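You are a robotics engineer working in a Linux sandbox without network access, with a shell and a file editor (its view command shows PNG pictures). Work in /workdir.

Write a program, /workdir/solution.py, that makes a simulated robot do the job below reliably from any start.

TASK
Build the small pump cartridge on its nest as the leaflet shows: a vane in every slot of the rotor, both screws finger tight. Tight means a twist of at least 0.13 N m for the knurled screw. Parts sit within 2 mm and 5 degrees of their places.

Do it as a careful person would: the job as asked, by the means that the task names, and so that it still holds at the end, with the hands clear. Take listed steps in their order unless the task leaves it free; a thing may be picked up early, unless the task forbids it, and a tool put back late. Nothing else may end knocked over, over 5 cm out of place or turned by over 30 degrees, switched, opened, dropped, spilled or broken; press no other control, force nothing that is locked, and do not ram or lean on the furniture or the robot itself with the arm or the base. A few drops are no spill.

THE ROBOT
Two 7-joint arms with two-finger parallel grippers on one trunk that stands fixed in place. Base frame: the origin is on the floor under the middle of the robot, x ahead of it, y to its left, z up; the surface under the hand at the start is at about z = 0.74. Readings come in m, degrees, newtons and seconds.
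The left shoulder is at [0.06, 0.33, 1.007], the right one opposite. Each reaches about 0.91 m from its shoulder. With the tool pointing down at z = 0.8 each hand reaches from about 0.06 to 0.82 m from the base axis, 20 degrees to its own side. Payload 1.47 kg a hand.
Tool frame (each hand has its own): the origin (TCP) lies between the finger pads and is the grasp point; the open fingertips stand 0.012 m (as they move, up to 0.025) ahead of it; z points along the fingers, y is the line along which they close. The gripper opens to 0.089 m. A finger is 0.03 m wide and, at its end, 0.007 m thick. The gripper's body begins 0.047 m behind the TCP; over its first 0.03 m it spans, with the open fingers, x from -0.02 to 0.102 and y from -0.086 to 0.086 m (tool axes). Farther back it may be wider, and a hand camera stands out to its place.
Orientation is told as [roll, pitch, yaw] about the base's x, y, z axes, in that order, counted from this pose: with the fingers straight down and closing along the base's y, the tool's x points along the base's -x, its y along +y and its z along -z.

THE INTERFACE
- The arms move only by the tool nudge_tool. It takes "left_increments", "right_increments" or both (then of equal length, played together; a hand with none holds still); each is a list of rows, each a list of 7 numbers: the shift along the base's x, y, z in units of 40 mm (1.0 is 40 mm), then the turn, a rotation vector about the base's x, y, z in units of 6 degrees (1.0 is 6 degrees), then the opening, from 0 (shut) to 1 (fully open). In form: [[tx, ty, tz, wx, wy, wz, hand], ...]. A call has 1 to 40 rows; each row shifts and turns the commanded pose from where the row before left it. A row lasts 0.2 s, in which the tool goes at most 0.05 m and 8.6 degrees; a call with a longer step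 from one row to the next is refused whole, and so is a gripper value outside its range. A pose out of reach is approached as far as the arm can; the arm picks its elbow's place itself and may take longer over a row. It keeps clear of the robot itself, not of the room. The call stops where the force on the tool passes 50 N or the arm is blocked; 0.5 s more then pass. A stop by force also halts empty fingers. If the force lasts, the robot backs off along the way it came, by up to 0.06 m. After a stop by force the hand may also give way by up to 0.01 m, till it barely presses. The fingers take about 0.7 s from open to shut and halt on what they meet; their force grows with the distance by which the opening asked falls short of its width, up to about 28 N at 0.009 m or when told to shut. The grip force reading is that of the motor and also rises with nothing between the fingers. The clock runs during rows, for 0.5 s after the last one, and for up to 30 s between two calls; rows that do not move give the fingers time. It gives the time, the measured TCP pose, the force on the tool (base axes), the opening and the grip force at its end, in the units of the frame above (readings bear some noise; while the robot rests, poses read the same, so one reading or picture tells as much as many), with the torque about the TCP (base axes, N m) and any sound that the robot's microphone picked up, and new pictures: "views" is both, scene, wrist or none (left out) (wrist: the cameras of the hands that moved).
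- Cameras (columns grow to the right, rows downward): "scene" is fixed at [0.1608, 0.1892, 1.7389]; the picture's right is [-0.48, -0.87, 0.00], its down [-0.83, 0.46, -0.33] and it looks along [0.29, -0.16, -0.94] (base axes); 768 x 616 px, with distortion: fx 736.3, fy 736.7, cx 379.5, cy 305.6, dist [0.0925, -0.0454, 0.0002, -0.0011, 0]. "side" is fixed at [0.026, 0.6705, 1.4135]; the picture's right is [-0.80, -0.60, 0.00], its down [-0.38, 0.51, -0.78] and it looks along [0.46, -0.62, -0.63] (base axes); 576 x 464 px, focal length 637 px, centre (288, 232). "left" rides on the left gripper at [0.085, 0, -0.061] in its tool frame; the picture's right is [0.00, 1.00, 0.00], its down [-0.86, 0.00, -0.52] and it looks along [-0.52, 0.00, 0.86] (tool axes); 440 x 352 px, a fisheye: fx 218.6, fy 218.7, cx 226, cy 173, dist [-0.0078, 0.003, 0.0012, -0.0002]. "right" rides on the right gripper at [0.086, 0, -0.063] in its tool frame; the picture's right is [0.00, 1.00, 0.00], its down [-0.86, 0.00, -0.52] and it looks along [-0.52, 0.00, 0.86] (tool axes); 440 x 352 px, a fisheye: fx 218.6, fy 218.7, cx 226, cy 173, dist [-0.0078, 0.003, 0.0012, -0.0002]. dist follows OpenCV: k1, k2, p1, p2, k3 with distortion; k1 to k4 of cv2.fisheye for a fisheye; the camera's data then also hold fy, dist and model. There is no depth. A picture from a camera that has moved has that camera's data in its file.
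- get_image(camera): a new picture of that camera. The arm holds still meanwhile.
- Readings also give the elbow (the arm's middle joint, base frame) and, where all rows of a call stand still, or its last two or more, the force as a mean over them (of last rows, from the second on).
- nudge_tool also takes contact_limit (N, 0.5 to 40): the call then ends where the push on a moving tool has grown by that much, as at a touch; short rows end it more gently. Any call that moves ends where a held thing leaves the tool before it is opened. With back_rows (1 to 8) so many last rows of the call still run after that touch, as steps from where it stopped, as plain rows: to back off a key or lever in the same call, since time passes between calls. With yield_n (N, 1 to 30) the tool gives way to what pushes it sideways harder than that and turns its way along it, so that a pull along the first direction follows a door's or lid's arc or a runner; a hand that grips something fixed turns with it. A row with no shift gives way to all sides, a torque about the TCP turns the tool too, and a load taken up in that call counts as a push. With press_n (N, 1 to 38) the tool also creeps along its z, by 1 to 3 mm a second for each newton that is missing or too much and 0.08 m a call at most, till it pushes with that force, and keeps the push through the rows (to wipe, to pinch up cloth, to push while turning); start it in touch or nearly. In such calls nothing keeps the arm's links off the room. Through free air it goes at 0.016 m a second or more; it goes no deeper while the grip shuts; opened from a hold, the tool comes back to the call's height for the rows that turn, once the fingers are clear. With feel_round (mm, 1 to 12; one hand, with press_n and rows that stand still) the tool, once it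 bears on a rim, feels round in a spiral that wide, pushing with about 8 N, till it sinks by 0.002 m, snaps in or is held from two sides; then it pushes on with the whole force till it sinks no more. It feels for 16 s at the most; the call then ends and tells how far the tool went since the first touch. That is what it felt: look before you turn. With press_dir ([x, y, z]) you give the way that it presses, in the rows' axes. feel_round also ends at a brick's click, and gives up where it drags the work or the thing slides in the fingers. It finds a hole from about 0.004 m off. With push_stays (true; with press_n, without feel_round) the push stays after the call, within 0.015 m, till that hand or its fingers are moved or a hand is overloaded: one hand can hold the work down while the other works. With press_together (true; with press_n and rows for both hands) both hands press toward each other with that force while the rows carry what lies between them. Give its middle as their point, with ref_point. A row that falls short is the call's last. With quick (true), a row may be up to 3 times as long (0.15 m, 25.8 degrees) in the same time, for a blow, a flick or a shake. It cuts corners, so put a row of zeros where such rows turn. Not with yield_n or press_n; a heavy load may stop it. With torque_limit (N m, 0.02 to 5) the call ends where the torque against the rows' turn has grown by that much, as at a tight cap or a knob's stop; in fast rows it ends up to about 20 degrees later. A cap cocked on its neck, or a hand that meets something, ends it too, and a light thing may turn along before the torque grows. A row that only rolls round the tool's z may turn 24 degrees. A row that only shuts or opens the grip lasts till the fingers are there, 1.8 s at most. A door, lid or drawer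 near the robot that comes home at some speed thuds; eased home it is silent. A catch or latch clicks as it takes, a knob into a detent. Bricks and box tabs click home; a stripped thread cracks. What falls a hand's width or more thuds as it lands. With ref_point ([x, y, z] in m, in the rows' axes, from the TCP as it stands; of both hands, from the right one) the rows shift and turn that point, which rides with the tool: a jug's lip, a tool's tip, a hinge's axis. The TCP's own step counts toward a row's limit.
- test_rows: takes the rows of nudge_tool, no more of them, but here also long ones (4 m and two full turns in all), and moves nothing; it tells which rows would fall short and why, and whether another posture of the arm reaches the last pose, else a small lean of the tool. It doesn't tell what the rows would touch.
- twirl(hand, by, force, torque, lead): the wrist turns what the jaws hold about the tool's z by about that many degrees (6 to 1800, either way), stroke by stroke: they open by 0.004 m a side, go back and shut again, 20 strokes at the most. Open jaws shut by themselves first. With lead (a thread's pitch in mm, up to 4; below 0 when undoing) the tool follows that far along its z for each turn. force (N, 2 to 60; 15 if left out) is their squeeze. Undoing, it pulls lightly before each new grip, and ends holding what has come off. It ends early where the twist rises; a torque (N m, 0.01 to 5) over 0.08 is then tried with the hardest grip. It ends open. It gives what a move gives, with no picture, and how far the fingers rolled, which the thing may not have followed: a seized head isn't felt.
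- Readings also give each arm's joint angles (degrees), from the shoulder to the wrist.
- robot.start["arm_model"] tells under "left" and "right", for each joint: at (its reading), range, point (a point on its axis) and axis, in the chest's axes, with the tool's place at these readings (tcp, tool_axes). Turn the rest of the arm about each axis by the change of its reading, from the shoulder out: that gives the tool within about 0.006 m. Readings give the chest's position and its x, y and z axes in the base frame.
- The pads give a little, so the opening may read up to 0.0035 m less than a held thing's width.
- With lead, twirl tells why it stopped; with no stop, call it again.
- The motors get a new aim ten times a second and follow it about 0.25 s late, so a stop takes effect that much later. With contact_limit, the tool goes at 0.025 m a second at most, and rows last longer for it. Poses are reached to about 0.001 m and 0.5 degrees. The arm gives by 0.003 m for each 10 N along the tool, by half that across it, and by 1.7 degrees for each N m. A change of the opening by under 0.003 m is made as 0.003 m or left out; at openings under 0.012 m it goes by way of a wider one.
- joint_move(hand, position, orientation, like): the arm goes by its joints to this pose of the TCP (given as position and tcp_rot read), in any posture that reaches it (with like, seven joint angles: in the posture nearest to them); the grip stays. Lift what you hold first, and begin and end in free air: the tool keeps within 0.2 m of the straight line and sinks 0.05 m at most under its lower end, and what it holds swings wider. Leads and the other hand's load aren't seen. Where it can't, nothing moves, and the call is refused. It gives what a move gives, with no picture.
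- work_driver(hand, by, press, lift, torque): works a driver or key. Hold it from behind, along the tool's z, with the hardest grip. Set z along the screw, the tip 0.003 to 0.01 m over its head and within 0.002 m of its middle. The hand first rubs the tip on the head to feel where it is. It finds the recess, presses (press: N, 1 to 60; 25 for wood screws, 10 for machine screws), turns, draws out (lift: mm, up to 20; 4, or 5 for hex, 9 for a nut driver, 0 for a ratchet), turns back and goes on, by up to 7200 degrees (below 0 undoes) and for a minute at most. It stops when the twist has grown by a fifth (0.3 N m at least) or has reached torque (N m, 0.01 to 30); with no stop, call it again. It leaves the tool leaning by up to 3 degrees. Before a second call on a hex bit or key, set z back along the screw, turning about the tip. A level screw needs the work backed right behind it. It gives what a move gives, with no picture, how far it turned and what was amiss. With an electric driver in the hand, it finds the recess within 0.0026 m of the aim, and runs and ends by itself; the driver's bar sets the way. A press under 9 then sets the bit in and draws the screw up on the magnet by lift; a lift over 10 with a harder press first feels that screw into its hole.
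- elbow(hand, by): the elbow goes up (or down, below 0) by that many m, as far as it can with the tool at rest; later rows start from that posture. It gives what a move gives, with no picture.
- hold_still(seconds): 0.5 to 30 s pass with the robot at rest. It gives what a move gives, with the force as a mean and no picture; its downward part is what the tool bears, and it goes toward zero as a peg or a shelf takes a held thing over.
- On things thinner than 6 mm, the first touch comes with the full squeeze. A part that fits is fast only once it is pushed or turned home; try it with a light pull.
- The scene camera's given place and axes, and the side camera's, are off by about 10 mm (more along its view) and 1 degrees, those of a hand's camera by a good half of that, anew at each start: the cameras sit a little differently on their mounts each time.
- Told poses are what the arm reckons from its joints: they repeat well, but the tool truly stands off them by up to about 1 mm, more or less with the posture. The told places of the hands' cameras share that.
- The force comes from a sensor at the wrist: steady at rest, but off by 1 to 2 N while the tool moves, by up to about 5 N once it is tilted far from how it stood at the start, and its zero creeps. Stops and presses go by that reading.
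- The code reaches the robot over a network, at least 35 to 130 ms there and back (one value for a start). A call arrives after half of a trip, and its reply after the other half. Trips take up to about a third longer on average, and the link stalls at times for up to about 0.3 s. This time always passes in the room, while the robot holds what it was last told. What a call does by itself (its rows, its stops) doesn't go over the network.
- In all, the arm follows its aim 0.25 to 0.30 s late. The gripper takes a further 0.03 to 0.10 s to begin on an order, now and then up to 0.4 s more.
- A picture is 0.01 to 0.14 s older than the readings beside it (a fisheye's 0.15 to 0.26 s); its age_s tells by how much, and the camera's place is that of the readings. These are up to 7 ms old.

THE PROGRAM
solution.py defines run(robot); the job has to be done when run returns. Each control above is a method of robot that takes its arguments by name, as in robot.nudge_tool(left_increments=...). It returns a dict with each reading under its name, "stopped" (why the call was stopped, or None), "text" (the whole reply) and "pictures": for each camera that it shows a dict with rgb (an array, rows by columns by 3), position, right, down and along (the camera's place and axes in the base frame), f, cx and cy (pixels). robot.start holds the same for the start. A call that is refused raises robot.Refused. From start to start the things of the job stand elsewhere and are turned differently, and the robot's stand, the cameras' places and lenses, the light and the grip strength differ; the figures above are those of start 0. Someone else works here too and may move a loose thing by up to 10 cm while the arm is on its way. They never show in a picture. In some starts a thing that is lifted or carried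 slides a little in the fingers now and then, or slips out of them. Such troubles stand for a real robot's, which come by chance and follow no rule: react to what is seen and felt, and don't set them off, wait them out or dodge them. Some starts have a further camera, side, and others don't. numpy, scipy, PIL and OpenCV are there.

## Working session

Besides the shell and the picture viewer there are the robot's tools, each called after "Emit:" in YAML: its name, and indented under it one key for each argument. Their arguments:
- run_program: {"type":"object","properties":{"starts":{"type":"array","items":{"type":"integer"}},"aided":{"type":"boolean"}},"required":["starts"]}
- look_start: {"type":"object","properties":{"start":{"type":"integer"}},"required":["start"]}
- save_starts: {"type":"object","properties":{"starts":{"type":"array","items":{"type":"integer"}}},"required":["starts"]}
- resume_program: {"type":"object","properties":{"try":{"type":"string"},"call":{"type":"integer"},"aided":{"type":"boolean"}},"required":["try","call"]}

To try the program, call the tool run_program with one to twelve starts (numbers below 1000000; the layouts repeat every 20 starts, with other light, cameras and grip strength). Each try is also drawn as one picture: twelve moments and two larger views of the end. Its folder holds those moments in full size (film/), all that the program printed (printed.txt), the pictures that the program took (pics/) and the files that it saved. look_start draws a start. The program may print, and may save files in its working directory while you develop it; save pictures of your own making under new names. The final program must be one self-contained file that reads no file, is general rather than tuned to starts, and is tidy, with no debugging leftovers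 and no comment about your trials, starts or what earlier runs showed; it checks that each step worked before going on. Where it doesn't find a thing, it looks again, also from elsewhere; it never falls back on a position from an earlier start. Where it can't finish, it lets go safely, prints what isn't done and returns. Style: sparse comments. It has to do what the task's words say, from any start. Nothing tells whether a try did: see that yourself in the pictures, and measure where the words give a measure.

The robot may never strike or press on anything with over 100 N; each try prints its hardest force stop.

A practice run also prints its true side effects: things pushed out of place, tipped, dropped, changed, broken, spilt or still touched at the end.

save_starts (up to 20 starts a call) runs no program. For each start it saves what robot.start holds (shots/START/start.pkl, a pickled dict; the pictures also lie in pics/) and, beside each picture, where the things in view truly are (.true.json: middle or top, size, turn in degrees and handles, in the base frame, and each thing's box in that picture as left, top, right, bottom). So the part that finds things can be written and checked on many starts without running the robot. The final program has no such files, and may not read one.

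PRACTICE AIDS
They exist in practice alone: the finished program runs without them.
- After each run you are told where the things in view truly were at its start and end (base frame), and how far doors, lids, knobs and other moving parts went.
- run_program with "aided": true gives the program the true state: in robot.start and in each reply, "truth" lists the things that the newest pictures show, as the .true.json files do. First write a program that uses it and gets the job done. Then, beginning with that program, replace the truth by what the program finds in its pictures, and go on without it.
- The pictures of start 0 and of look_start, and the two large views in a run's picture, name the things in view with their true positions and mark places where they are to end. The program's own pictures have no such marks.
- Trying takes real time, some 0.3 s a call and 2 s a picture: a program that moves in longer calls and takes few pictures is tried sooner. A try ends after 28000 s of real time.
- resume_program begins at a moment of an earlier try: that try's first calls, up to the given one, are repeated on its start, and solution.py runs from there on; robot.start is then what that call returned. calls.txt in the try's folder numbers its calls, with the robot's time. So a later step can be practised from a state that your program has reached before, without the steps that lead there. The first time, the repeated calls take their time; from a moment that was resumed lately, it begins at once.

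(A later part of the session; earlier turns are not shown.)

```bash
cd /workdir; cat src/b_vision.py src/d_things.py
```

```text
# ---------------------------------------------------------------- pictures

class View:
    def __init__(self, picture, pose=None):
        u, _, vt = np.linalg.svd(np.column_stack([picture[k] for k in ("right", "down", "along")]))
        self.told = frame(1000 * np.asarray(picture["position"], float), u @ vt)
        self.pose = self.told if pose is None else pose
        self.focal = np.array([picture["f"], picture.get("fy", picture["f"])], float)
        self.centre = np.array([picture["cx"], picture["cy"]], float)
        self.lens = np.r_[np.asarray(picture.get("dist", []), float), np.zeros(5)]
        self.fisheye = picture.get("model") == "fisheye"
        rgb = np.asarray(picture["rgb"], np.float32)
        self.rgb = rgb * (160 / max(np.percentile(rgb, 70), 20)).astype(np.float32)
        self.usable = np.zeros(rgb.shape[:2], np.uint8)
        self.usable[4:-4, 4:-4] = 1
        self.posts = None
        if self.fisheye:
            rows, columns = np.indices(rgb.shape[:2])
            self.usable[np.hypot(columns - self.centre[0], rows - self.centre[1]) > self.focal[0]] = 0

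    def pixels(self, local):
        k = self.lens
        if self.fisheye:
            r = np.hypot(local[..., 0], local[..., 1]) + 1e-9
            t = np.arctan2(r, local[..., 2])
            t2 = t * t
            scale = t * (1 + t2 * (k[0] + t2 * (k[1] + t2 * (k[2] + t2 * k[3])))) / r
            return local[..., :2] * scale[..., None] * self.focal + self.centre
        x, y = (np.clip(local[..., i] / np.maximum(local[..., 2], 1), -1, 1) for i in (0, 1))
        r2 = x * x + y * y
        scale = 1 + r2 * (k[0] + r2 * (k[1] + r2 * k[4]))
        return self.centre + self.focal * np.stack([x * scale + 2 * k[2] * x * y + k[3] * (r2 + 2 * x * x),
                                                    y * scale + k[2] * (r2 + 2 * y * y) + 2 * k[3] * x * y], -1)

    def project(self, points):
        return self.pixels(apply(inverse(self.pose), points))

    def index(self, pixels):
        index = np.clip(np.round(pixels), 0, np.array(self.usable.shape[::-1]) - 1).astype(int)
        return index[..., 1], index[..., 0]

    def shows(self, pixels):
        return self.usable[self.index(pixels)] > 0

    def edges(self, shape, pose):
        """The edges of a shape that show, for its pose in the camera's frame; posts hide what is behind them."""
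        edges = shape.seen_from(inverse(pose)[:3, 3])
        edges = edges[self.shows(self.pixels(apply(pose, edges[:, :3])))]
        if self.posts is None or not len(edges):
            return edges
        points = apply(self.pose @ pose, edges[:, :3])
        ray = (self.pose[:3, 3] - points) / (self.pose[2, 3] - points[:, 2:])
        beside, above = gaps((points + np.arange(2.5, 90, 4)[:, None, None] * ray).reshape(-1, 3), self.posts)
        return edges[~((beside < 0) & (above < 0)).any(1).reshape(-1, len(edges)).any(0)]

    def strokes(self, edges):
        """For edges in the camera's frame: their pixels and directions."""
        at = self.pixels(edges[:, :3])
        along = self.pixels(edges[:, :3] + 0.05 * edges[:, 3:]) - at
        return at, along / (np.linalg.norm(along, axis=1, keepdims=True) + 1e-12)

    def field(self):
        return edge_field(self.rgb, self.usable, 0.8)

    def sample(self, pixels, method=cv2.INTER_LINEAR):
        pixels = pixels.astype(np.float32)
        return cv2.remap(self.rgb, pixels[..., 0], pixels[..., 1], method, borderMode=cv2.BORDER_REPLICATE)

    def mask(self, points, margin=2):
        hull = cv2.convexHull(np.round(self.project(points)).astype(np.int32))
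        cv2.fillConvexPoly(self.usable, hull, 0)
        cv2.polylines(self.usable, [hull], True, 0, 2 * margin + 1)

    def discount(self, shape, pose):
        """Leaves out the edges of a known thing, so that they are not taken for another's."""
        edges = moved(pose, self.edges(shape, inverse(self.pose) @ pose))
        ends = self.project(edges[:, None, :3] + np.array([[-2.0], [2.0]]) * edges[:, None, 3:])
        cv2.polylines(self.usable, np.round(16 * ends).astype(np.int32), False, 0, 2, shift=4)

    def plan(self, centre, z, half, step):
        """The picture laid on a level plane: columns run along x, rows along y."""
        x, y = np.meshgrid(*[centre[i] + step * np.arange(-half[i], half[i] + 1) for i in (0, 1)])
        pixels = self.project(np.stack([x, y, z + 0 * x], -1))
        return self.sample(pixels), self.shows(pixels)


def edge_field(picture, valid, spread=0.0, soft=4.0):
    """Edge directions as doubled angles, so that it does not matter which side is the brighter."""
    picture = cv2.GaussianBlur(picture, (0, 0), 0.8)
    gx, gy = (cv2.Sobel(picture, cv2.CV_32F, *order) / 8 for order in ((1, 0), (0, 1)))
    field = np.dstack([(gx * gx - gy * gy).mean(2), 2 * (gx * gy).mean(2)])
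    if spread:
        field = cv2.GaussianBlur(field, (0, 0), spread)
    return field * (valid / (np.linalg.norm(field, axis=2) + soft * soft))[..., None].astype(np.float32)


def stamp(edges, half, step):
    kernel = np.zeros((2 * half + 1, 2 * half + 1, 2), np.float32)
    angle = 2 * np.arctan2(edges[:, 4], edges[:, 3])
    value = -np.stack([np.cos(angle), np.sin(angle)], 1)
    at = edges[:, :2] / step + half
    low = np.floor(at).astype(int)
    for corner in itertools.product((0, 1), repeat=2):
        share = np.abs(1 - np.array(corner) - (at - low)).prod(1, keepdims=True)
        np.add.at(kernel, (low[:, 1] + corner[1], low[:, 0] + corner[0]), value * share)
    return kernel


def peaks(best, best_yaw, centre, step, z, gap, count):
    found = []
    for _ in range(count):
        row, column = np.unravel_index(best.argmax(), best.shape)
        x, y = np.array(centre[:2]) + step * (np.array([column, row]) - np.array(best.shape[::-1]) // 2)
        found.append((float(best[row, column]), flat(x, y, z, best_yaw[row, column])))
        cv2.circle(best, (int(column), int(row)), int(gap / step), -1.0, -1)
    return found


def search(view, shape, centre, reach, step, z=TABLE, yaws=None, count=1):
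    """The best level poses of a shape within reach of a centre, each with its score."""
    half = int(shape.radius / step) + 2
    window = np.ceil(np.broadcast_to(reach, 2) / step).astype(int)
    if yaws is None:
        yaws = np.linspace(0, shape.period, int(math.radians(shape.period) * shape.radius / step / 2) + 1, False)
    layers = [(edge_field(*view.plan(centre, z + height, window + half, step)),
               shape.edges[np.abs(shape.edges[:, 2] - height) < 1e-6])
              for height in np.unique(shape.edges[:, 2].round(6))]
    scores = np.array([sum(cv2.matchTemplate(field, stamp(moved(flat(yaw=yaw), edges), half, step), cv2.TM_CCORR)
                           for field, edges in layers) for yaw in yaws]) / len(shape.edges)
    return peaks(scores.max(0), np.asarray(yaws)[scores.argmax(0)], centre, step, z, 0.6 * shape.radius, count)


def search_blue(view, sides, height, centre, reach, step=2.5, count=2):
    """The best poses of a blue block that stands free on the bench."""
    margin = 10.0
    half = int((np.hypot(*sides) + 1.5 * margin) / step) + 1
    window = np.ceil(np.broadcast_to(reach, 2) / step).astype(int)
    picture, valid = view.plan(centre, TABLE + 0.7 * height, window + half, step)
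    blueness = (picture[..., 2] - picture[..., 0]) / (picture[..., 2] + picture[..., 0] + 20)
    blue = (np.clip((blueness - np.median(blueness[valid]) - 0.08) / 0.1, 0, 1) * valid).astype(np.float32)
    x, y = step * (np.indices((2 * half + 1,) * 2)[::-1] - half)
    yaws, scores = np.arange(0, 180, 3.0), []
    for yaw in yaws:
        c, s = polar(1, yaw)[:2]
        outside = np.maximum(np.abs(c * x + s * y) - sides[0], np.abs(c * y - s * x) - sides[1])
        inner, border = outside < 0, (outside > 2) & (outside < margin)
        kernel = inner / inner.sum() - border / border.sum()
        scores.append(cv2.matchTemplate(blue, kernel.astype(np.float32), cv2.TM_CCORR))
    scores = np.array(scores)
    return peaks(scores.max(0), yaws[scores.argmax(0)], centre, step, TABLE, 60, count)


def trace(view, edges, radius):
    """For edges in the camera's frame: the nearest edge in the picture, its normal and a weight."""
    at, along = view.strokes(edges)
    normal = np.stack([along[:, 1], -along[:, 0]], 1)
    steps = np.arange(-radius - 1, radius + 1.01, 0.25)
    across = at[:, None] + steps[None, :, None] * normal[:, None]
    profile = sum(view.sample(across + k * along[:, None], cv2.INTER_CUBIC) for k in (-0.8, 0, 0.8)) / 3
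    slope = np.sqrt(((profile[:, 4:] - profile[:, :-4]) ** 2).mean(2))
    steps = steps[2:-2]
    crest = np.zeros(slope.shape, bool)
    crest[:, 1:-1] = (slope[:, 1:-1] >= slope[:, 2:]) & (slope[:, 1:-1] >= slope[:, :-2])
    merit = crest * np.sqrt(slope) * np.exp(-0.5 * (steps / (0.9 * radius)) ** 2)
    rows, best = np.arange(len(at)), np.clip(merit.argmax(1), 1, len(steps) - 2)
    before, peak, after = (slope[rows, best + k] for k in (-1, 0, 1))
    offset = steps[best] + 0.25 * np.clip(0.5 * (before - after) / (before - 2 * peak + after - 1e-9), -1, 1)
    weight = crest[rows, best] * np.clip((peak - 3) / 12, 0, 1)
    return at + offset[:, None] * normal, normal, weight


def refine(sights, spread, radii, start=None):
    """Fits parameters (zero expected, within spread) so that shapes meet the edges in pictures.

    A sight is (view, shape, function from the parameters to the shape's pose in the camera's frame).
    Returns the parameters and the share of the visible edges that were met."""
    spread = np.asarray(spread, float)
    x = np.zeros(len(spread)) if start is None else np.array(start, float)
    share = 0.0
    for radius in radii:
        jacobians, misses, weights = [], [], []
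        for view, shape, locate in sights:
            pose = locate(x)
            edges = view.edges(shape, pose)
            if len(edges) < 3:
                continue
            target, normal, weight = trace(view, moved(pose, edges), radius)
            miss = [((view.pixels(apply(p, edges[:, :3])) - target) * normal).sum(1)
                    for p in [pose] + [locate(x + 1e-3 * unit) for unit in np.eye(len(x))]]
            jacobians.append((np.array(miss[1:]) - miss[0]).T / 1e-3)
            misses.append(miss[0])
            weights.append(weight)
        if not misses:
            return x, 0.0
        jacobian, miss, weight = np.vstack(jacobians), np.concatenate(misses), np.concatenate(weights)
        change = np.zeros(len(x))
        for _ in range(6):
            trust = weight / (1 + ((miss + jacobian @ change) / (0.3 * radius)) ** 2)
            change = -np.linalg.solve(jacobian.T @ (jacobian * trust[:, None]) + np.diag(spread ** -2.0),
                                      jacobian.T @ (trust * miss) + x / spread ** 2)
        x = x + change
        share = float(np.mean((np.abs(miss + jacobian @ change) < 0.7) & (weight > 0.15)))
    return x, share


def fit(views, shape, guess, spread, radii=(4, 3, 2, 1.5, 1.5)):
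    """The pose of one shape near a guess; spread is (x, y, z, roll, pitch, yaw) in the shape's frame."""
    sights = [(view, shape, lambda x, local=inverse(view.pose) @ guess: local @ twist(x)) for view in views]
    x, share = refine(sights, spread, radii)
    return guess @ twist(x), share


def fit_loose(views, shape, guess, spread, radii=(3, 2, 1.5, 1.5)):
    """The pose of a shape in any attitude, and how well it is borne out; spread is in the base's axes."""
    middle = frame(apply(guess, shape.middle))

    def pose(x):
        return middle @ twist(x) @ inverse(middle) @ guess

    x, share = refine([(view, shape, lambda x, eye=inverse(view.pose): eye @ pose(x)) for view in views], spread, radii)
    return pose(x), math.sqrt(share * max(evidence(views, shape, pose(x)), 0))


def evidence(views, shape, pose):
    """How well the pictures' edges run along those of a shape, on all its sides: 1 at best, about 0 by chance."""
    total, count = np.zeros(6), np.zeros(6)
    for view in views:
        local = inverse(view.pose) @ pose
        own = view.edges(shape, local)
        edges = np.vstack([own, shape.beyond(own)])
        at, along = view.strokes(moved(local, edges))
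        field = view.field[view.index(at)]
        agreement = field[:, 0] * (along[:, 1] ** 2 - along[:, 0] ** 2) - 2 * field[:, 1] * along.prod(1)
        left = np.cross(edges[:, :3], inverse(local)[:3, 3])[:, 2] > 0
        side = np.where(np.abs(edges[:, 5]) > 0.5, 2 + left, edges[:, 2] > shape.middle[2])
        side[len(own):] += 2
        total += np.bincount(side, agreement, 6)
        count += np.bincount(side, minlength=6)
    mean, sides = total[:4].sum() / (count[:4].sum() + 0.4 * len(shape.points)), total / (count + 3)
    if len(shape.edges):
        return mean
    return (mean + sides[:4][count[:4] > 3].min(initial=mean)) / 2 - 0.6 * max(sides[4:].min(), 0)


class Stack:
    """The edges that several views show on level planes round a place. Only true edges coincide."""

    def __init__(self, views, centre, reach, step):
        self.views, self.centre, self.step = views, np.asarray(centre[:2], float), step
        self.window, self.margin, self.layers = int(reach / step), int(60 / step), {}
        rows, columns = np.indices((2 * self.window + 1,) * 2) - self.window
        self.grid = np.stack([centre[0] + step * columns, centre[1] + step * rows, 0.0 * rows], -1)

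    def layer(self, z):
        if z not in self.layers:
            plans = [view.plan(self.centre, z, [self.window + self.margin] * 2, self.step) for view in self.views]
            seen = np.maximum(sum(valid.astype(np.float32) for _, valid in plans), len(plans) / 2)
            self.layers[z] = cv2.split(sum(edge_field(*plan) for plan in plans) / seen[..., None])
        return self.layers[z]

    def search(self, shape, rest, period, allowed, gap, count):
        """The best poses that differ from one pose by a shift along the bench and a turn about the vertical."""
        eyes = apply(inverse(rest), [polar(300, angle) + UP * (TABLE + 700) for angle in (45, 225)])
        edges = np.unique(np.vstack([shape.seen_from(eye) for eye in eyes]), axis=0)
        edges = np.vstack([np.c_[moved(rest, part), np.full(len(part), weight)]
                           for part, weight in ((edges, 1), (shape.beyond(edges), -0.7))])
        edges = edges[(np.abs(edges[:, 5]) < 0.75) & (edges[:, 2] > TABLE - 1)]
        edges = edges[::len(edges) // 80 + 1]
        rows, columns = (np.flatnonzero(allowed.any(axis)) for axis in (1, 0))
        box = np.s_[rows[0]:rows[-1] + 1, columns[0]:columns[-1] + 1]
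        radius = np.hypot(*edges[:, :2].T).max()
        yaws = np.linspace(0, period, int(math.radians(period) * radius / self.step / 1.5) + 1, False)
        scores = np.zeros((len(yaws), *allowed[box].shape), np.float32)
        for score, yaw in zip(scores, yaws):
            for (x, y, z, u, v, _), weight in zip(moved(flat(yaw=yaw), edges[:, :6]), edges[:, 6]):
                row, column = (self.margin + round(value / self.step) for value in (y, x))
                for field, factor in zip(self.layer(2 * round(z / 2)), (v * v - u * u, -2 * u * v)):
                    cv2.scaleAdd(field[row:, column:][box], weight * factor, score, score)
        best, best_yaw = np.full(allowed.shape, -1e3, np.float32), np.zeros(allowed.shape)
        best[box], best_yaw[box] = np.where(allowed[box], scores.max(0), -1e3), yaws[scores.argmax(0)]
        found = peaks(best, best_yaw, self.centre, self.step, 0, gap, count)
        return [pose @ rest for score, pose in found if score > 0]


# ---------------------------------------------------------------- the things on the bench

def disc(radius, top, x=0, y=0):
    return x, y, 0, 0, radius, top


def slab(half_x, half_y, top, radius=0):
    return 0, 0, half_x - radius, half_y - radius, radius, top


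class Kind:
    """bodies are upright rounded boxes. A part is gripped across width, at one of the closing directions and
    offsets along the pads, with the fingertips at height tip. When it has fallen, it is known by its outline."""

    def __init__(self, name, shape, bodies, width=0, opening=0, tip=0, closings=(), offsets=(0,), outline=None, boss=0):
        self.name, self.shape, self.bodies, self.outline = name, shape, bodies, outline or shape
        self.width, self.opening, self.tip, self.closings, self.offsets = width, opening, tip, closings, offsets
        self.height = max(body[5] for body in bodies)
        underside = shape.points * (1, 1, 0) + UP * boss * (np.hypot(*shape.points[:, :2].T)[:, None] > 23)
        self.hull = np.vstack([shape.points, underside] if outline is None else [outline.points] + [
            arc(radius + 0.3, z, int(2.5 * radius))[:, :3] for _, _, radius, foot, top in outline.flanks
            for z in np.linspace(foot, top, int((top - foot) / 4) + 1)])


ANY = range(0, 180, 10)
BOLTS = [disc(6, 13, x, y) for x in (-58, 58) for y in (-38, 38)]
KINDS = {kind.name: kind for kind in (
    Kind("nest", NEST, [slab(70, 50, 8, 7), disc(43.7, 27.5), disc(7.5, 63.4), *BOLTS]),
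    Kind("vane tray", VANE_TRAY, [slab(38, 88, 12.8)]),
    Kind("pin tray", PIN_TRAY, [slab(78, 25, 22.6)]),
    Kind("plate", PLATE, [disc(RIM, 21.1)], 83, OPEN, 11.5, range(30, 151, 10), boss=9),
    Kind("dowel", DOWEL, [disc(3, 53)], 6, 18, 26, ANY, outline=LOOSE_DOWEL),
    Kind("ring", RING, [disc(RIM, 24)], 83, OPEN, 3, ANY),
    Kind("rotor", ROTOR, [disc(26.5, 24)], 53, 65, 11, range(0, 180, 36)),
    Kind("vane", VANE, [slab(5.5, 2, 24)], 4, 14, 10.5, (90,), (-9.5, 0, 9.5), LOOSE_VANE),
    Kind("cover", COVER, [disc(RIM, 12.1), disc(18.9, 26.1)], 37.8, 50, 14.1, ANY),
    Kind("screw", SCREW, [disc(9.3, 70.7)], 18.5, 30, 54, ANY, outline=LOOSE_SCREW))}
PLATE_TOP, RING_TOP, SCREW_TOP = 40.0, 64.0, 106.3
TIGHT = 0.2

# How a fallen part may lie, as (lean of its axis, spin about it): level on something, or propped against it.
RESTS = {"vane": ([(0, 0), (90, 0), (90, 90)], [(70, 0), (45, 0), (20, 0), (70, 90), (90, 30), (90, 60)]),
         "dowel": ([(0, 0), (90, 0)], [(75, 0), (55, 0)]),
         "screw": ([(83.2, 0)], [(65, 0), (100, 0), (115, 0)])}
DISC_RESTS = ([(0, 0)], [(12, 0), (25, 0), (40, 0), (55, 0)])
HELD, FREE = (3, 3, 0.02, 0.02, 0.02, 8), (4, 4, 4, 12, 12, 12)
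VANE_CIRCLE, SLOT_ROOT, RING_BORE = 21.3, 15.25, (30.8, 27.7)


class Thing:
    def __init__(self, name, local=np.eye(4), parent=None):
        self.kind, self.name, self.local, self.parent = KINDS[name], name, local, parent
        self.lost, self.misses, self.sighted, self.guesses = False, [], [], 0

    @property
    def pose(self):
        return self.local if self.parent is None else self.parent.pose @ self.local

    @property
    def hull(self):
        return apply(self.pose, self.kind.hull)

    def put(self, pose, parent=None):
        self.local, self.parent = pose if parent is None else inverse(parent.pose) @ pose, parent

    def posts(self):
        pose = self.pose
        if lean_of(pose) > 8:
            hull = self.hull
            centre, sides, yaw = cv2.minAreaRect(hull[:, :2].astype(np.float32))
            return [(*centre, math.radians(yaw), sides[0] / 2, sides[1] / 2, 0, hull[:, 2].max())]
        return [(*apply(pose, (x, y, 0))[:2], math.radians(yaw_of(pose)), *sizes, pose[2, 3] + top)
                for x, y, *sizes, top in self.kind.bodies]


class Seat:
    """A place for a part, in the frame of its host. The part meets the host at entry over that place,
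    and the fingertips have to stay above floor."""

    def __init__(self, host, local, entry, floor=TABLE):
        self.host, self.local, self.entry, self.floor = host, local, entry, floor

    @property
    def pose(self):
        return self.local if self.host is None else self.host.pose @ self.local


def gaps(points, posts):
    """For every point and post: how far the point is beside the post, and how far above it."""
    dx, dy = (points[:, None, i] - posts[:, i] for i in (0, 1))
    c, s = np.cos(posts[:, 2]), np.sin(posts[:, 2])
    u, v = np.abs(c * dx + s * dy) - posts[:, 3], np.abs(c * dy - s * dx) - posts[:, 4]
    inside = np.minimum(np.maximum(u, v), 0)
    return np.hypot(np.maximum(u, 0), np.maximum(v, 0)) + inside - posts[:, 5], points[:, None, 2] - posts[:, 6]


def ground(points, posts, margin=0.0):
    """The height of what is under points."""
    return np.where(gaps(points, posts)[0] < margin, posts[:, 6], TABLE).max(1)


def free_by(points, posts):
    return np.minimum(np.maximum(*gaps(points, posts)).min(1), points[:, 2] - TABLE)


def can_rest(points, posts):
    """Whether a solid with these points lies on the bench or on posts, neither in them nor about to fall."""
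    gap = free_by(points, posts)
    middle, contacts = points.mean(0), points[gap < 2.5, :2].astype(np.float32)
    return (gap.min() > -2.5 and np.maximum(*gaps(middle[None], posts)).min() > 1 and len(contacts) > 2
            and cv2.pointPolygonTest(cv2.convexHull(contacts), tuple(middle[:2]), True) > -1.5)


def clearance(points, posts):
    """The least gap; heights count threefold, since they are better known."""
    low = points[points[:, 2] < posts[:, 6].max() + 7]
    beside, above = gaps(low, posts[posts[:, 6] > points[:, 2].min() - 5])
    return min(np.maximum(beside, 3 * above).min(initial=20), 3 * (points[:, 2].min() - TABLE))


def lowest_finger(hand, width):
    return apply(hand, [(x, 0, -fingertip(width)) for x in (-15, 15)])[:, 2].min()


def resting(kind, rotation, x, y, level):
    hull = kind.hull @ rotation.T
    return frame((*((x, y) - (rotation @ kind.outline.middle)[:2]), level - hull[:, 2].min()), rotation)


def end_for_end(part):
    """The poses that describe a part equally well."""
    middle = frame(part.kind.outline.middle)
    return [part.pose @ middle @ twist((0, 0, 0, roll, 0, 0)) @ inverse(middle)
            for roll in ((0,) if part.name == "screw" else (0, 180))]


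# ---------------------------------------------------------------- grasps

# The part's pose, the hand's pose in that frame, the width held, the opening on the way, and a cost.
Grasp = collections.namedtuple("Grasp", "part hand width opening cost")


def pads(x, y, z, closing, tilt, width):
    """The hand whose fingertips have their middle at a point."""
    return flat(x, y, z, closing - 90) @ frame(rotation=turn((0, tilt, 0))) @ flat(z=fingertip(width))


def upright_grasps(part):
    kind = part.kind
    for tilt, closing, half, offset, lift in itertools.product(
            (0, 6, -6, 12, -12, 18, -18, 25, -25), kind.closings, (0, 180), kind.offsets,
            (0, 3.5) if part.name == "vane" else (0,)):
        height = kind.tip + lift + 8 * math.sin(math.radians(abs(tilt)))
        hand = pads(*polar(offset, closing + half - 90)[:2], height, closing + half, tilt, kind.width)
        yield Grasp(part.pose, hand, kind.width, kind.opening, abs(tilt) + 0.2 * abs(offset) + 5 * lift)


def low_hand(corner, axis, width):
    """The hand that lies far over towards an axis, camera up, with the low corner of its fingertips at a point."""
    side = polar(1, bearing(axis) + 90)
    return (frame(corner, np.column_stack([axis, side, np.cross(axis, side)]) @ turn((0, 63, 0)))
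            @ frame((-15, 0, fingertip(width))))


def upending_grasps(part):
    """For a part that lies down: low and by one end, so that a quarter turn of the hand stands it up."""
    kind = part.kind
    for pose in end_for_end(part):
        if part.name == "vane" and np.abs(pose[2, :2]).max() < 0.99:
            continue
        width = 11 if part.name == "vane" and abs(pose[2, 1]) > 0.5 else kind.width
        corner = apply(pose, UP * (kind.height - (6.5 if part.name == "vane" else 12)))
        corner[2] = max(part.hull[:, 2].min() + 0.6, corner[2] - 5)
        yield Grasp(pose, inverse(pose) @ low_hand(corner, pose[:3, 2], width), width, width + 10, 0)


def lifting_grasps(part):
    """For a small part however it lies: from above, by whatever bit of it the fingers can get at."""
    kind, pose = part.kind, part.pose
    if part.name == "vane":
        core, spans = part.hull, [(bearing(axis), width) for axis, width in zip(pose[:3, :3].T, (11, 4, 24))
                                  if abs(axis[2]) < 0.45]
    else:
        core = apply(pose, line(UP * (54 if part.name == "screw" else 1), UP * (kind.height - 1), 30)[:, :3])
        spans = [(bearing(pose[:3, 2]) + 90, kind.width)]
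    for (closing, width), half, tilt, offset, lift in itertools.product(
            spans, (0, 180), (0, 4, -4, 12, -12, 25, -25), range(-36, 37, 4), (1, 4, 7, 11, 16, 22)):
        hand = pads(*core.mean(0) + polar(offset, closing + 90), closing + half, tilt, width)
        hand = shifted(hand, UP * (part.hull[:, 2].min() + lift - lowest_finger(hand, width)))
        x, _, z = apply(inverse(hand), core).T
        held = (np.abs(x) < 14.5) & (z > -fingertip(width))
        bite = min(np.ptp(x[held]), 12) * min(z[held].max() + fingertip(width), 5) if held.any() else 0
        if bite > 11:
            yield Grasp(pose, inverse(pose) @ hand, width, width + 10, 300 / bite + 0.3 * abs(tilt) + 0.1 * abs(offset))
```

```bash
cd /workdir; sed -n 1,450p src/e_cell.py
```

```text
# ---------------------------------------------------------------- the cell

TRAYS = {"vane tray": ((38, 88), 13), "pin tray": ((78, 25), 23)}
SWEEPS, STATIONS, STRETCH = (520, 580, 470), (380, 170, -40, -250), (280, 160)
LEVEL = (0.05, 0.02, 0.02)
SEEN, GLIMPSED, SURE = 0.45, 0.35, 0.38


def near_yaw(pose, like, period):
    return flat(*pose[:3, 3], yaw_of(like) + wrap(yaw_of(pose) - yaw_of(like), period))


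def stretch(view):
    """The middle of the stretch of bench that a hand looks down on."""
    return apply(view.hand, (20, 0, 0))[:2] * (0, 1) + (570, 0)


def closest(views, pose):
    return sorted(views, key=lambda view: (not view.shows(view.project(pose[:3, 3])), apart(view.pose, pose)))[:3]


class Cell:
    def __init__(self, robot):
        self.robot = robot
        self.arms = [Arm(robot, "left"), Arm(robot, "right")]
        self.large = [Thing(name) for name in ("nest", "plate", "ring", "rotor", "cover", "vane tray", "pin tray")]
        self.nest, self.plate, self.ring, self.rotor, self.cover, self.vane_tray, self.pin_tray = self.large
        self.vanes = [Thing("vane", pocket, self.vane_tray) for pocket in VANE_POCKETS]
        self.dowels = [Thing("dowel", pocket, self.pin_tray) for pocket in DOWEL_POCKETS]
        self.screws = [Thing("screw", pocket, self.pin_tray) for pocket in SCREW_POCKETS]
        self.things = self.large + self.vanes + self.dowels + self.screws
        self.active, self.inspected, self.fitted, self.origin, self.area = None, [], [], None, None

    # ------------------------------------------------------------ getting about

    def placed(self):
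        return [thing for thing in self.things if not thing.lost and thing.parent not in self.arms]

    def posts(self, *without):
        return np.array([post for thing in self.placed() if thing not in without for post in thing.posts()])

    def park(self, arm):
        arm.swing(flat(arm.shoulder[0] + 190, arm.shoulder[1] + arm.sign * 290, 1000, 180))
        if arm is self.active:
            self.active = None

    def use(self, arm):
        if self.active not in (None, arm):
            self.park(self.active)
        self.active = arm
        if arm.nest is not None:
            self.nest.put(arm.nest)

    def nearest(self, pose, enough=40):
        """Takes the arm that reaches a pose the better; if both do it well enough, the one at work."""
        self.use(max(self.arms, key=lambda arm: min(arm.slack(pose), enough) + (arm is self.active)))
        return self.active

    def travel(self, arm, goal, opening=None):
        if not arm.load and (arm.twisted() or arm.aim[2, 3] > HIGH + 50):
            arm.swing(goal)
        for _ in range(2):
            if self.cross(arm, goal, opening):
                return
            log("STOP short", arm.miss(goal), arm.joints)
            arm.swing(goal)
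        arm.barred.append(goal)
        raise Short(f"the {arm.side} hand did not get where it was sent")

    def cross(self, arm, goal, opening):
        """Up, across clear of everything, and down. A load is carried low, since what falls far bounces far."""
        points = hand_points(*sorted((arm.width, opening or arm.width)))[::3]
        if arm.load:
            points = np.vstack([points, apply(arm.load.local, arm.load.kind.hull[::3])])
        posts, path, needs = self.posts(), [arm.aim], []
        for row in np.array(arm.rows_to([goal], 25 if arm.load else 12, 8)):
            path.append(frame(path[-1][:3, 3] + 40 * row[:3], turn(6 * row[3:6]) @ path[-1][:3, :3]))
        for pose in path:
            at = apply(pose, points)
            beside, above = gaps(at, posts)
            lowest = min(above[beside < 22].min(initial=1e3), at[:, 2].min() - TABLE - 26)
            needs.append(max(pose[2, 3] + (18 if arm.load else 10) - lowest, min(arm.aim[2, 3], goal[2, 3])))
        if arm.load:
            steps = np.arange(len(path))
            heights = (needs - 25 * np.maximum(np.abs(steps[:, None] - steps) - 0.5, 0)).max(1)
            path = [shifted(pose, UP * (height - pose[2, 3])) for pose, height in zip(path, heights)]
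        else:
            path = [shifted(pose, UP * max(0, max(needs) - pose[2, 3])) for pose in (arm.aim, goal)]
        rows = arm.rows_to(path + [goal], 36 if arm.load else 40)
        if opening:
            for row in rows[len(arm.rows_to(path[:1], 40)):]:
                row[6] = opening / OPEN
            arm.opening = opening
        stopped = arm.send(rows + arm.still(3))
        if not stopped and max(arm.miss(goal)) > 2:
            stopped = arm.go(goal, speed=20, rest=3)
        return not stopped and max(arm.miss(goal)) < 2.5

    # ------------------------------------------------------------ looking

    def sweep(self, x):
        """Looks over the whole bench with the hands' cameras, which no arm can hide it from."""
        looks = zip(np.repeat(STATIONS, 2), itertools.cycle((90, 270, 270, 90)))
        return [self.overlook(flat(x, y), winding, 200, 0) for y, winding in looks]

    def find_nest(self, views):
        def sighting(view):
            _, guess = max((search(view, NEST, stretch(view), STRETCH, 2.2, TABLE + dz)[0] for dz in (-16, 0, 16)),
                           key=lambda f: f[0])
            return fit([view], NEST, guess, (5, 5, 8, 1, 1, 2))

        pose, share = max(map(sighting, views), key=lambda f: f[1])
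        log("nest", round(share, 2), untwist(pose))
        if share < 0.55:
            raise Lost("the nest is not to be seen")
        self.nest.put(flat(*pose[:2, 3], TABLE, yaw_of(pose)))

    def survey(self, views):
        """Finds the parts and the trays; where two of them fit a place, the one that fits better has it."""
        found, missing = [], self.large[1:]
        for view in views:
            view.pose = view.hand @ view.arm.mount
        for thing in missing:
            shape, guesses = thing.kind.shape, []
            for view in views:
                guesses += (search_blue(view, *TRAYS[thing.name], stretch(view), STRETCH) if thing.name in TRAYS
                            else search(view, shape, stretch(view), STRETCH, 1.6, count=3))
            for _, guess in sorted(guesses, key=lambda f: -f[0])[:14]:
                found.append((*fit_loose(closest(views, guess), shape, guess, HELD, (4, 3, 2, 1.5, 1.5)), thing))
        for pose, score, thing in sorted(found, key=lambda f: -f[1]):
            if score > 0.5 and thing in missing and all(other in missing or apart(pose, other.pose) > 45
                                                        for other in self.large):
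                thing.put(flat(*pose[:2, 3], TABLE, yaw_of(pose)))
                missing.remove(thing)
                log("survey", thing.name, round(score, 2), untwist(thing.pose)[[0, 1, 5]], "other", max([round(s, 2) for p, s, t in found if t is thing and apart(p, pose) > 20], default=0))
        if missing:
            raise Lost(f"the {missing[0].name} is not to be seen")
        self.area = np.sort([thing.pose[:2, 3] for thing in self.large], 0)[[0, -1]]
        self.orient_pin_tray(closest(views, self.pin_tray.pose))
        log("# AREA", self.area.round().tolist())

    def orient_pin_tray(self, views):
        """The end with the black screw heads is the darker one."""
        def brightness(pose):
            heads = np.vstack([apply(pose @ pocket, arc(4, 70, 8)[:, :3]) for pocket in SCREW_POCKETS])
            pixels = [view.project(heads) for view in views]
            values = np.vstack([view.sample(at[None])[0, view.shows(at)] for view, at in zip(views, pixels)])
            return values.max(1).mean() if len(values) else 100

        log("pin tray ends", brightness(self.pin_tray.pose), brightness(self.pin_tray.pose @ flat(yaw=180)))
        self.pin_tray.put(min((self.pin_tray.pose @ flat(yaw=yaw) for yaw in (0, 180)), key=brightness))

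    def calibrate(self, arm):
        """Finds how the hand's camera sits on its mount, and the nest, from looks all round it."""
        self.use(arm)
        nest = self.nest.pose
        views, seen = [], []
        for winding, height, back, aside in ((180, 160, 30, 0), (270, 120, 0, 50), (330, 140, 0, -40),
                                             (225, 110, 0, -50), (130, 110, 10, 50), (80, 120, 60, 0), (35, 130, 0, 0)):
            heading = arm.heading(nest)
            spot = flat(*nest[:2, 3], TABLE + height, heading) @ flat(-back, aside)
            while arm.slack(spot) < 25:
                spot = shifted(spot, -polar(5, heading))
            spot = flat(*spot[:3, 3], arm.heading(spot) + arm.sign * winding)
            if arm.aim[2, 3] > HIGH:
                arm.swing(spot)
            arm.go(spot, rest=3)
            view = arm.look()
            _, guess = max((search(view, NEST, nest[:2, 3], 50, 1.4, TABLE + dz, yaw_of(nest) + np.arange(-8, 9, 2))[0]
                            for dz in range(-28, 29, 4)), key=lambda f: f[0])
            pose, share = fit([view], NEST, guess, (5, 5, 5, 1, 1, 2))
            if share > SEEN:
                views.append(view)
                seen.append(pose)
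        if len(views) < 4:
            raise Lost(f"the {arm.side} camera does not find the nest")
        nest = flat(*np.mean([pose[:2, 3] for pose in seen], 0), TABLE, yaw_of(seen[0]))

        def locate(x, k):
            wobble = twist(x[9 + 6 * k:15 + 6 * k]) if len(x) > 9 else np.eye(4)
            return inverse(views[k].hand @ wobble @ arm.mount @ twist(x[:6])) @ nest @ flat(x[6], x[7], 0, x[8])

        def misfit(x):
            return np.concatenate([0.02 * x[:6]] + [untwist(inverse(locate(x, k)) @ inverse(view.pose) @ pose)
                                                    for k, (view, pose) in enumerate(zip(views, seen))])

        start = np.r_[least_squares(misfit, np.zeros(9), loss="soft_l1").x, np.zeros(6 * len(views))]
        spread = [30] * 3 + [3] * 3 + [30, 30, 10] + ([0.5] * 3 + [0.12] * 3) * len(views)
        x, share = refine([(view, NEST, lambda x, k=k: locate(x, k)) for k, view in enumerate(views)],
                          spread, (3, 2, 1.5, 1.5), start)
        if share < SEEN:
            raise Lost(f"the {arm.side} camera's looks at the nest do not agree")
        arm.mount = arm.mount @ twist(x[:6])
        arm.nest = nest @ flat(x[6], x[7], 0, x[8])
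        self.nest.put(arm.nest)
        log("mount", x[:6], "nest", untwist(self.nest.pose)[[0, 1, 5]], round(share, 2), x[9:].reshape(-1, 6).std(0))

    def set_up(self):
        for arm in self.arms:
            self.park(arm)
        for x in SWEEPS:
            try:
                views = self.sweep(x)
                self.find_nest(views)
                for arm in self.arms[::-1]:
                    self.calibrate(arm)
                return self.survey(views)
            except Trouble as trouble:
                log("TROUBLE", trouble)
                if x == SWEEPS[-1]:
                    raise

    def measure(self, view, thing, leeway=1.0, turning=2.0):
        """Corrects the pose of a thing that is about where it is thought to be; tells how much of it was seen."""
        radii = (2, 1.5, 1.5) if leeway < 1 else (3, 2, 1.5, 1.5) if leeway < 2 else (4, 3, 2, 1.5, 1.5)
        pose, share = fit([view], thing.kind.shape, thing.pose, (leeway, leeway, *LEVEL, turning), radii)
        log("measure", thing.name, round(share, 2), untwist(inverse(thing.pose) @ pose)[[0, 1, 5]], untwist(inverse(self.nest.pose) @ pose)[[0, 1, 5]] if thing in self.fitted else "")
        if share > SEEN:
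            thing.put(flat(*pose[:2, 3], thing.pose[2, 3], yaw_of(pose)), thing.parent)
        return share

    def locate(self, views, thing, reach, centre=None):
        """Finds a large thing that stands on the bench."""
        centre, shape = thing.pose[:2, 3] if centre is None else centre, thing.kind.shape
        view = min(views, key=lambda view: np.linalg.norm(view.project((*centre, TABLE)) - view.centre + (0, 70)))
        guesses = (search_blue(view, *TRAYS[thing.name], centre, reach, count=1) if thing.name in TRAYS
                   else search(view, shape, centre, reach, 1.0 if reach < 60 else 1.3, count=3))
        if len(views) > 1:
            guesses.append((0, thing.pose))
        fits = [fit(views, shape, guess, (3, 3, *LEVEL, 3)) for _, guess in guesses
                if all(apart(guess, other.pose) > 30 for other in self.large if other is not thing)]
        pose, share = max(fits, key=lambda f: f[1], default=(thing.pose, 0))
        pose = near_yaw(shifted(pose, UP * (TABLE - pose[2, 3])), thing.pose, shape.period)
        log("locate", thing.name, [round(g[0], 2) for g in guesses], [round(f[1], 2) for f in fits], untwist(inverse(thing.pose) @ pose)[[0, 1, 5]])
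        if share > 0.5:
            thing.put(pose)
        return share > 0.5

    def overlook(self, pose, winding=180, height=140, beyond=45):
        """A look from above with a hand's camera."""
        arm = self.nearest(pose)
        heading = arm.heading(pose)
        spot = flat(*pose[:2, 3], TABLE + height, heading + arm.sign * winding) @ flat(beyond)
        while arm.slack(spot) < 20:
            spot = shifted(spot, -polar(5, heading))
        self.travel(arm, spot, OPEN)
        return arm.look()

    def inspect(self, thing):
        """Looks for a large thing round its last place, from several sides if need be."""
        places = [(thing.pose, winding) for winding in (180, 90, 270)]
        if thing.name in TRAYS:
            places += [(flat(*place), 180) for place in self.grid(200, (0, 60))]
        for place, winding in places:
            if self.locate([self.overlook(place, winding)], thing, 130, place[:2, 3]):
                self.inspected.append(thing)
                return
        raise (Stuck if thing.name in TRAYS else Lost)(f"the {thing.name} is not to be seen")

    def on_bench(self, part):
        return part in self.large and part.pose[2, 3] < TABLE + 1 and lean_of(part.pose) < 1

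    def spot(self, view, part, wary):
        """A last look at a part before it is gripped."""
        if self.on_bench(part):
            return self.locate([view], part, 40)
        if part.parent:
            return (self.measure(view, part.parent, 3, 3) > SEEN
                    and (self.measure(view, part, 0.7) > GLIMPSED or not wary))
        view.posts = self.posts(part)
        pose, score = fit_loose([view], part.kind.outline, part.pose, (1.5, 1.5, 0.02, 0.02, 0.02, 3))
        log("spot", round(score, 2), untwist(pose @ inverse(part.pose))[5].round(1), apply(pose, part.kind.outline.middle) - apply(part.pose, part.kind.outline.middle))
        if score > SEEN:
            part.put(pose)
        return True

    def slot_brightness(self, slot):
        """The inside of a slot against the ring, seen from across the rotor, where an empty one is black."""
        arm, way = self.nearest(shifted(slot, UP * 80), 25), bearing(slot[:3, 3] - self.rotor.pose[:3, 3])
        eye = flat(*slot[:2, 3], TABLE + 120, way) @ flat(-80)
        hands = [eye @ flat(yaw=yaw) @ flat(*-arm.mount[:2, 3]) for yaw in (0, 30, -30, 55, -55)]
        self.travel(arm, max(hands, key=lambda hand: arm.reaches(hand, -math.inf)), OPEN)
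        view = arm.look()
        self.measure(view, self.rotor)
        pose = flat(*self.rotor.pose[:3, 3], way + wrap(yaw_of(self.rotor.pose) - way, 36))
        patches = block((19.5, 25), (-0.4, 0.4), (24, 24), (6, 2, 1)), arc(37, 24, 20, span=(-50, 50))[:, :3]
        inside, ring = (np.median(view.sample(view.project(apply(pose, patch))[None]).mean(2)) for patch in patches)
        log("slot", round(float(inside)), round(float(ring)), round(float(inside / ring), 2))
        return inside / ring

    def in_hand(self, view, part):
        if part not in self.large:
            return
        local = inverse(view.pose) @ view.hand @ flat(*part.local[:3, 3] + UP * part.kind.height / 2)
        rest = flat(z=-part.kind.height / 2) @ frame(rotation=part.local[:3, :3])
        sights = [(view, part.kind.shape, lambda x: local @ twist(x) @ rest)]
        x, share = max((refine(sights, (0.04, 1, 4, 0.3, 2, 3), (4, 3, 2, 1.5, 1.5), (0, 0, -drop, 0, 0, 0))
                        for drop in (0, 3, 6, 9, 12)), key=lambda f: f[1])
        if share > 0.4:
            part.local = inverse(view.hand) @ view.pose @ local @ twist(x) @ rest
        log("held", part.name, round(share, 2), x, "y", part.local[1, 3].round(2))

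    # ------------------------------------------------------------ handling

    def seats(self, part):
        """The free places for a part."""
        yaw = yaw_of(self.plate.local)
        if part is self.plate:
            return [Seat(self.nest, flat(0, 0, PLATE_TOP - 21.1, half), 45) for half in (0, 180)]
        if part is self.ring:
            return [Seat(self.nest, flat(0, 0, PLATE_TOP, yaw + half), 44) for half in (0, 180)]
        if part is self.cover:
            return [Seat(self.nest, flat(0, 0, RING_TOP, yaw + half), 20) for half in (0, 180)]
        if part is self.rotor:
            return [Seat(self.nest, flat(0, 0, PLATE_TOP, slot), 24, TABLE + RING_TOP) for slot in range(0, 360, 36)]
        if part.name == "vane":
            seats = [Seat(self.rotor, flat(*polar(VANE_CIRCLE, slot), slot + half), 24, TABLE + RING_TOP)
                     for slot in range(0, 360, 36) for half in (0, 180)]
        else:
            host, angles, z, entry = ((self.plate, DOWEL_ANGLES, 12.1, 9) if part.name == "dowel"
                                      else (self.cover, SCREW_ANGLES, -24, 36))
            seats = [Seat(host, flat(*polar(HOLE_CIRCLE, angle)[:2], z, spin), entry)
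                     for angle in angles for spin in range(0, 360, 30)]
        return [seat for seat in seats
                if all(apart(seat.pose, other.pose) > 6 for other in self.fitted if other.name == part.name)]

    def pockets(self, part):
        """The free pockets for a part in its tray."""
        tray, places = {"vane": (self.vane_tray, VANE_POCKETS), "dowel": (self.pin_tray, DOWEL_POCKETS),
                        "screw": (self.pin_tray, SCREW_POCKETS)}.get(part.name, (None, []))
        others = [other.local for other in self.things if other.parent is tray and other is not part]
        return [Seat(tray, place, tray.kind.height - 5) for place in places
                if all(apart(other, place) > 6 for other in others)]

    def grid(self, step, margin):
        """Places all over the part of the bench where the things were set out."""
        spans = (self.area + np.outer((-1, 1), margin)).T
        return block(*spans, (TABLE, TABLE), [int(np.ptp(span) / step) + 2 for span in spans] + [1])

    def spots(self, part, arm):
        """Roomy places on the bench for an arm to put a part, the best first, each with an arm that can take it on."""
        def slack(arm, point):
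            return arm.slack(flat(*point[:2], TABLE + 120)) if np.hypot(*(point - arm.shoulder)[:2]) > 330 else 0

        takers = sorted(self.arms, key=lambda taker: -slack(taker, self.nest.pose[:3, 3]))
        takers = takers[:1 + (slack(takers[1], self.nest.pose[:3, 3]) > 15)]
        places = self.grid(45, (-25, 230))
        room = gaps(places, self.posts(part))[0].min(1)
        for k in np.argsort(0.15 * np.hypot(*(places - part.pose[:3, 3]).T[:2]) - np.minimum(room, 130)):
            if room[k] > sum(part.kind.bodies[0][2:5]) + 35 and slack(arm, places[k]) > 35:
                yield from ((taker, places[k]) for taker in takers if slack(taker, places[k]) > 35)

    def stands(self, part):
        return [Seat(None, flat(*place, yaw), 0) for arm in self.arms
                for _, place in itertools.islice(self.spots(part, arm), 5) for yaw in range(0, 360, 30)]

    def berths(self, part, arm):
        """Places for a part as it lies, turned so that a hand has room to upend it."""
        points, posts = hand_points(10, 40), self.posts(part)
        for (taker, place), side in itertools.product(self.spots(part, arm), (90, -90)):
            way = taker.heading(flat(*place)) + side
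            hand = low_hand(place + UP * 4 + polar(part.kind.height / 2 - 10, way), polar(1, way), 10)
            if (all(taker.reaches(shifted(hand, UP * lift), 25) for lift in (0, 80))
                    and all(np.linalg.norm(place - at) > 40 for at in part.sighted)
                    and self.room(apply(hand, points), posts) > 10):
                for half in (0,) if part.name == "screw" else (0, 180):
                    rotation = turn(UP * (way + half - bearing(part.pose[:3, 2]))) @ part.pose[:3, :3]
                    yield Seat(None, resting(part.kind, rotation, *place[:2], TABLE), 0)

    def ways(self, part):
        """Grasps and the places that they can serve: first its seat, then steps on the way there."""
        lean = lean_of(part.pose)
        if self.on_bench(part) or part not in self.large and lean < 10:
            yield upright_grasps(part), self.seats(part)
        if part in self.large:
            yield upright_grasps(part), self.stands(part)
        elif not part.parent:
            if abs(lean - 88) < 10:
                yield upending_grasps(part), self.stands(part) if part.name == "vane" else self.seats(part)
            yield lifting_grasps(part), [seat for arm in self.arms
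                                         for seat in itertools.islice(self.berths(part, arm), 8)]

    @property
    def back(self):
        """Where the free bench ends; the leaflet leans behind it."""
        return self.area[1, 0] + 90

    def room(self, points, posts):
        """The clearance of a hand from things and from the leaflet."""
        return min(clearance(points, posts), self.back - (points[:, 0] - 0.45 * (points[:, 2] - TABLE)).max())

    def plan(self, part):
        """The best arm, grasp and seat for a part."""
        posts, shapes = self.posts(part), functools.cache(hand_points)
        for grasps, seats in self.ways(part):
            best = (math.inf, None)
            for grasp in sorted(grasps, key=lambda grasp: grasp.cost):
                if grasp.cost > best[0] - 3:
                    break
                pick, points = grasp.part @ grasp.hand, shapes(grasp.width, grasp.opening)
                arms = [arm for arm in self.arms if arm.reaches(pick) and arm.reaches(shifted(pick, UP * 80), 4)]
                room = self.room(apply(pick, points), posts) if arms else 0
                if room < 1:
                    continue
                cost = grasp.cost + 40 / room + sum(8 for miss in part.misses if np.abs(miss - pick).max() < 2)
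                for seat in seats:
                    place = seat.pose @ grasp.hand
                    place = shifted(place, UP * max(0, seat.floor + 2 - lowest_finger(place, grasp.width)))
                    able = [arm for arm in arms if arm.reaches(place) and arm.reaches(shifted(place, UP * 60), 4)]
                    if not able or cost > best[0]:
                        continue
                    space = self.room(apply(place, points), posts)
                    for arm in able if space > 1 else ():
                        total = (cost + 20 / space + 60 / min(arm.slack(pick), arm.slack(place))
                                 + 2 * (arm is not self.active) + abs(arm.winding(pick) - arm.winding(place)) / 120)
                        if seat.host is self.rotor:
                            total += self.slot_span(seat.pose)[1] - RING_BORE[1]
                        if total < best[0]:
                            best = (total, (arm, grasp, seat))
                            log_note = (arm.side, round(float(total), 1), 'w', grasp.width, 'lean', round(lean_of(pick)), round(lean_of(place)), 'room', round(float(room), 1), round(float(space), 1), 'wind', round(arm.winding(pick)), round(arm.winding(place)), seat.host and seat.host.name, seat.pose[:2, 3].round().tolist())
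            if best[1]:
                log("plan", part.name, log_note)
                return best[1]
        raise Cramped(f"no hand can bring the {part.name} to its place")

    def slot_span(self, pose):
        """From the rotor's middle through a vane's place: the direction, and how far it is to the ring."""
        way = polar(1, bearing(pose[:3, 3] - self.rotor.pose[:3, 3]))
        bore = inverse(self.ring.pose @ flat(yaw=135))
        start, step = apply(bore, self.rotor.pose[:3, 3])[:2] / RING_BORE, (bore[:3, :3] @ way)[:2] / RING_BORE
        return way, max(np.roots([step @ step, 2 * start @ step, start @ start - 1]).real)

    def pick(self, part):
        if part.parent and part.parent not in self.inspected:
            self.inspect(part.parent)
        for attempt in range(5):
            arm, grasp, seat = self.plan(part)
            self.use(arm)
            part.put(grasp.part, part.parent)
            goal = part.pose @ grasp.hand
            way = part.pose[:3, 2] if part in self.large else UP
            depth = (part.hull @ way).max() - apply(goal, (0, 0, -fingertip(grasp.width))) @ way
            depth = max(depth, part.hull[:, 2].max() - lowest_finger(goal, grasp.width))
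            self.travel(arm, shifted(goal, way * (depth + 25)), grasp.opening)
            if not self.spot(arm.look(), part, not attempt):
                self.inspect(part.parent or part)
                continue
            if alike(grasp.part, part.pose, 6, 6):
```

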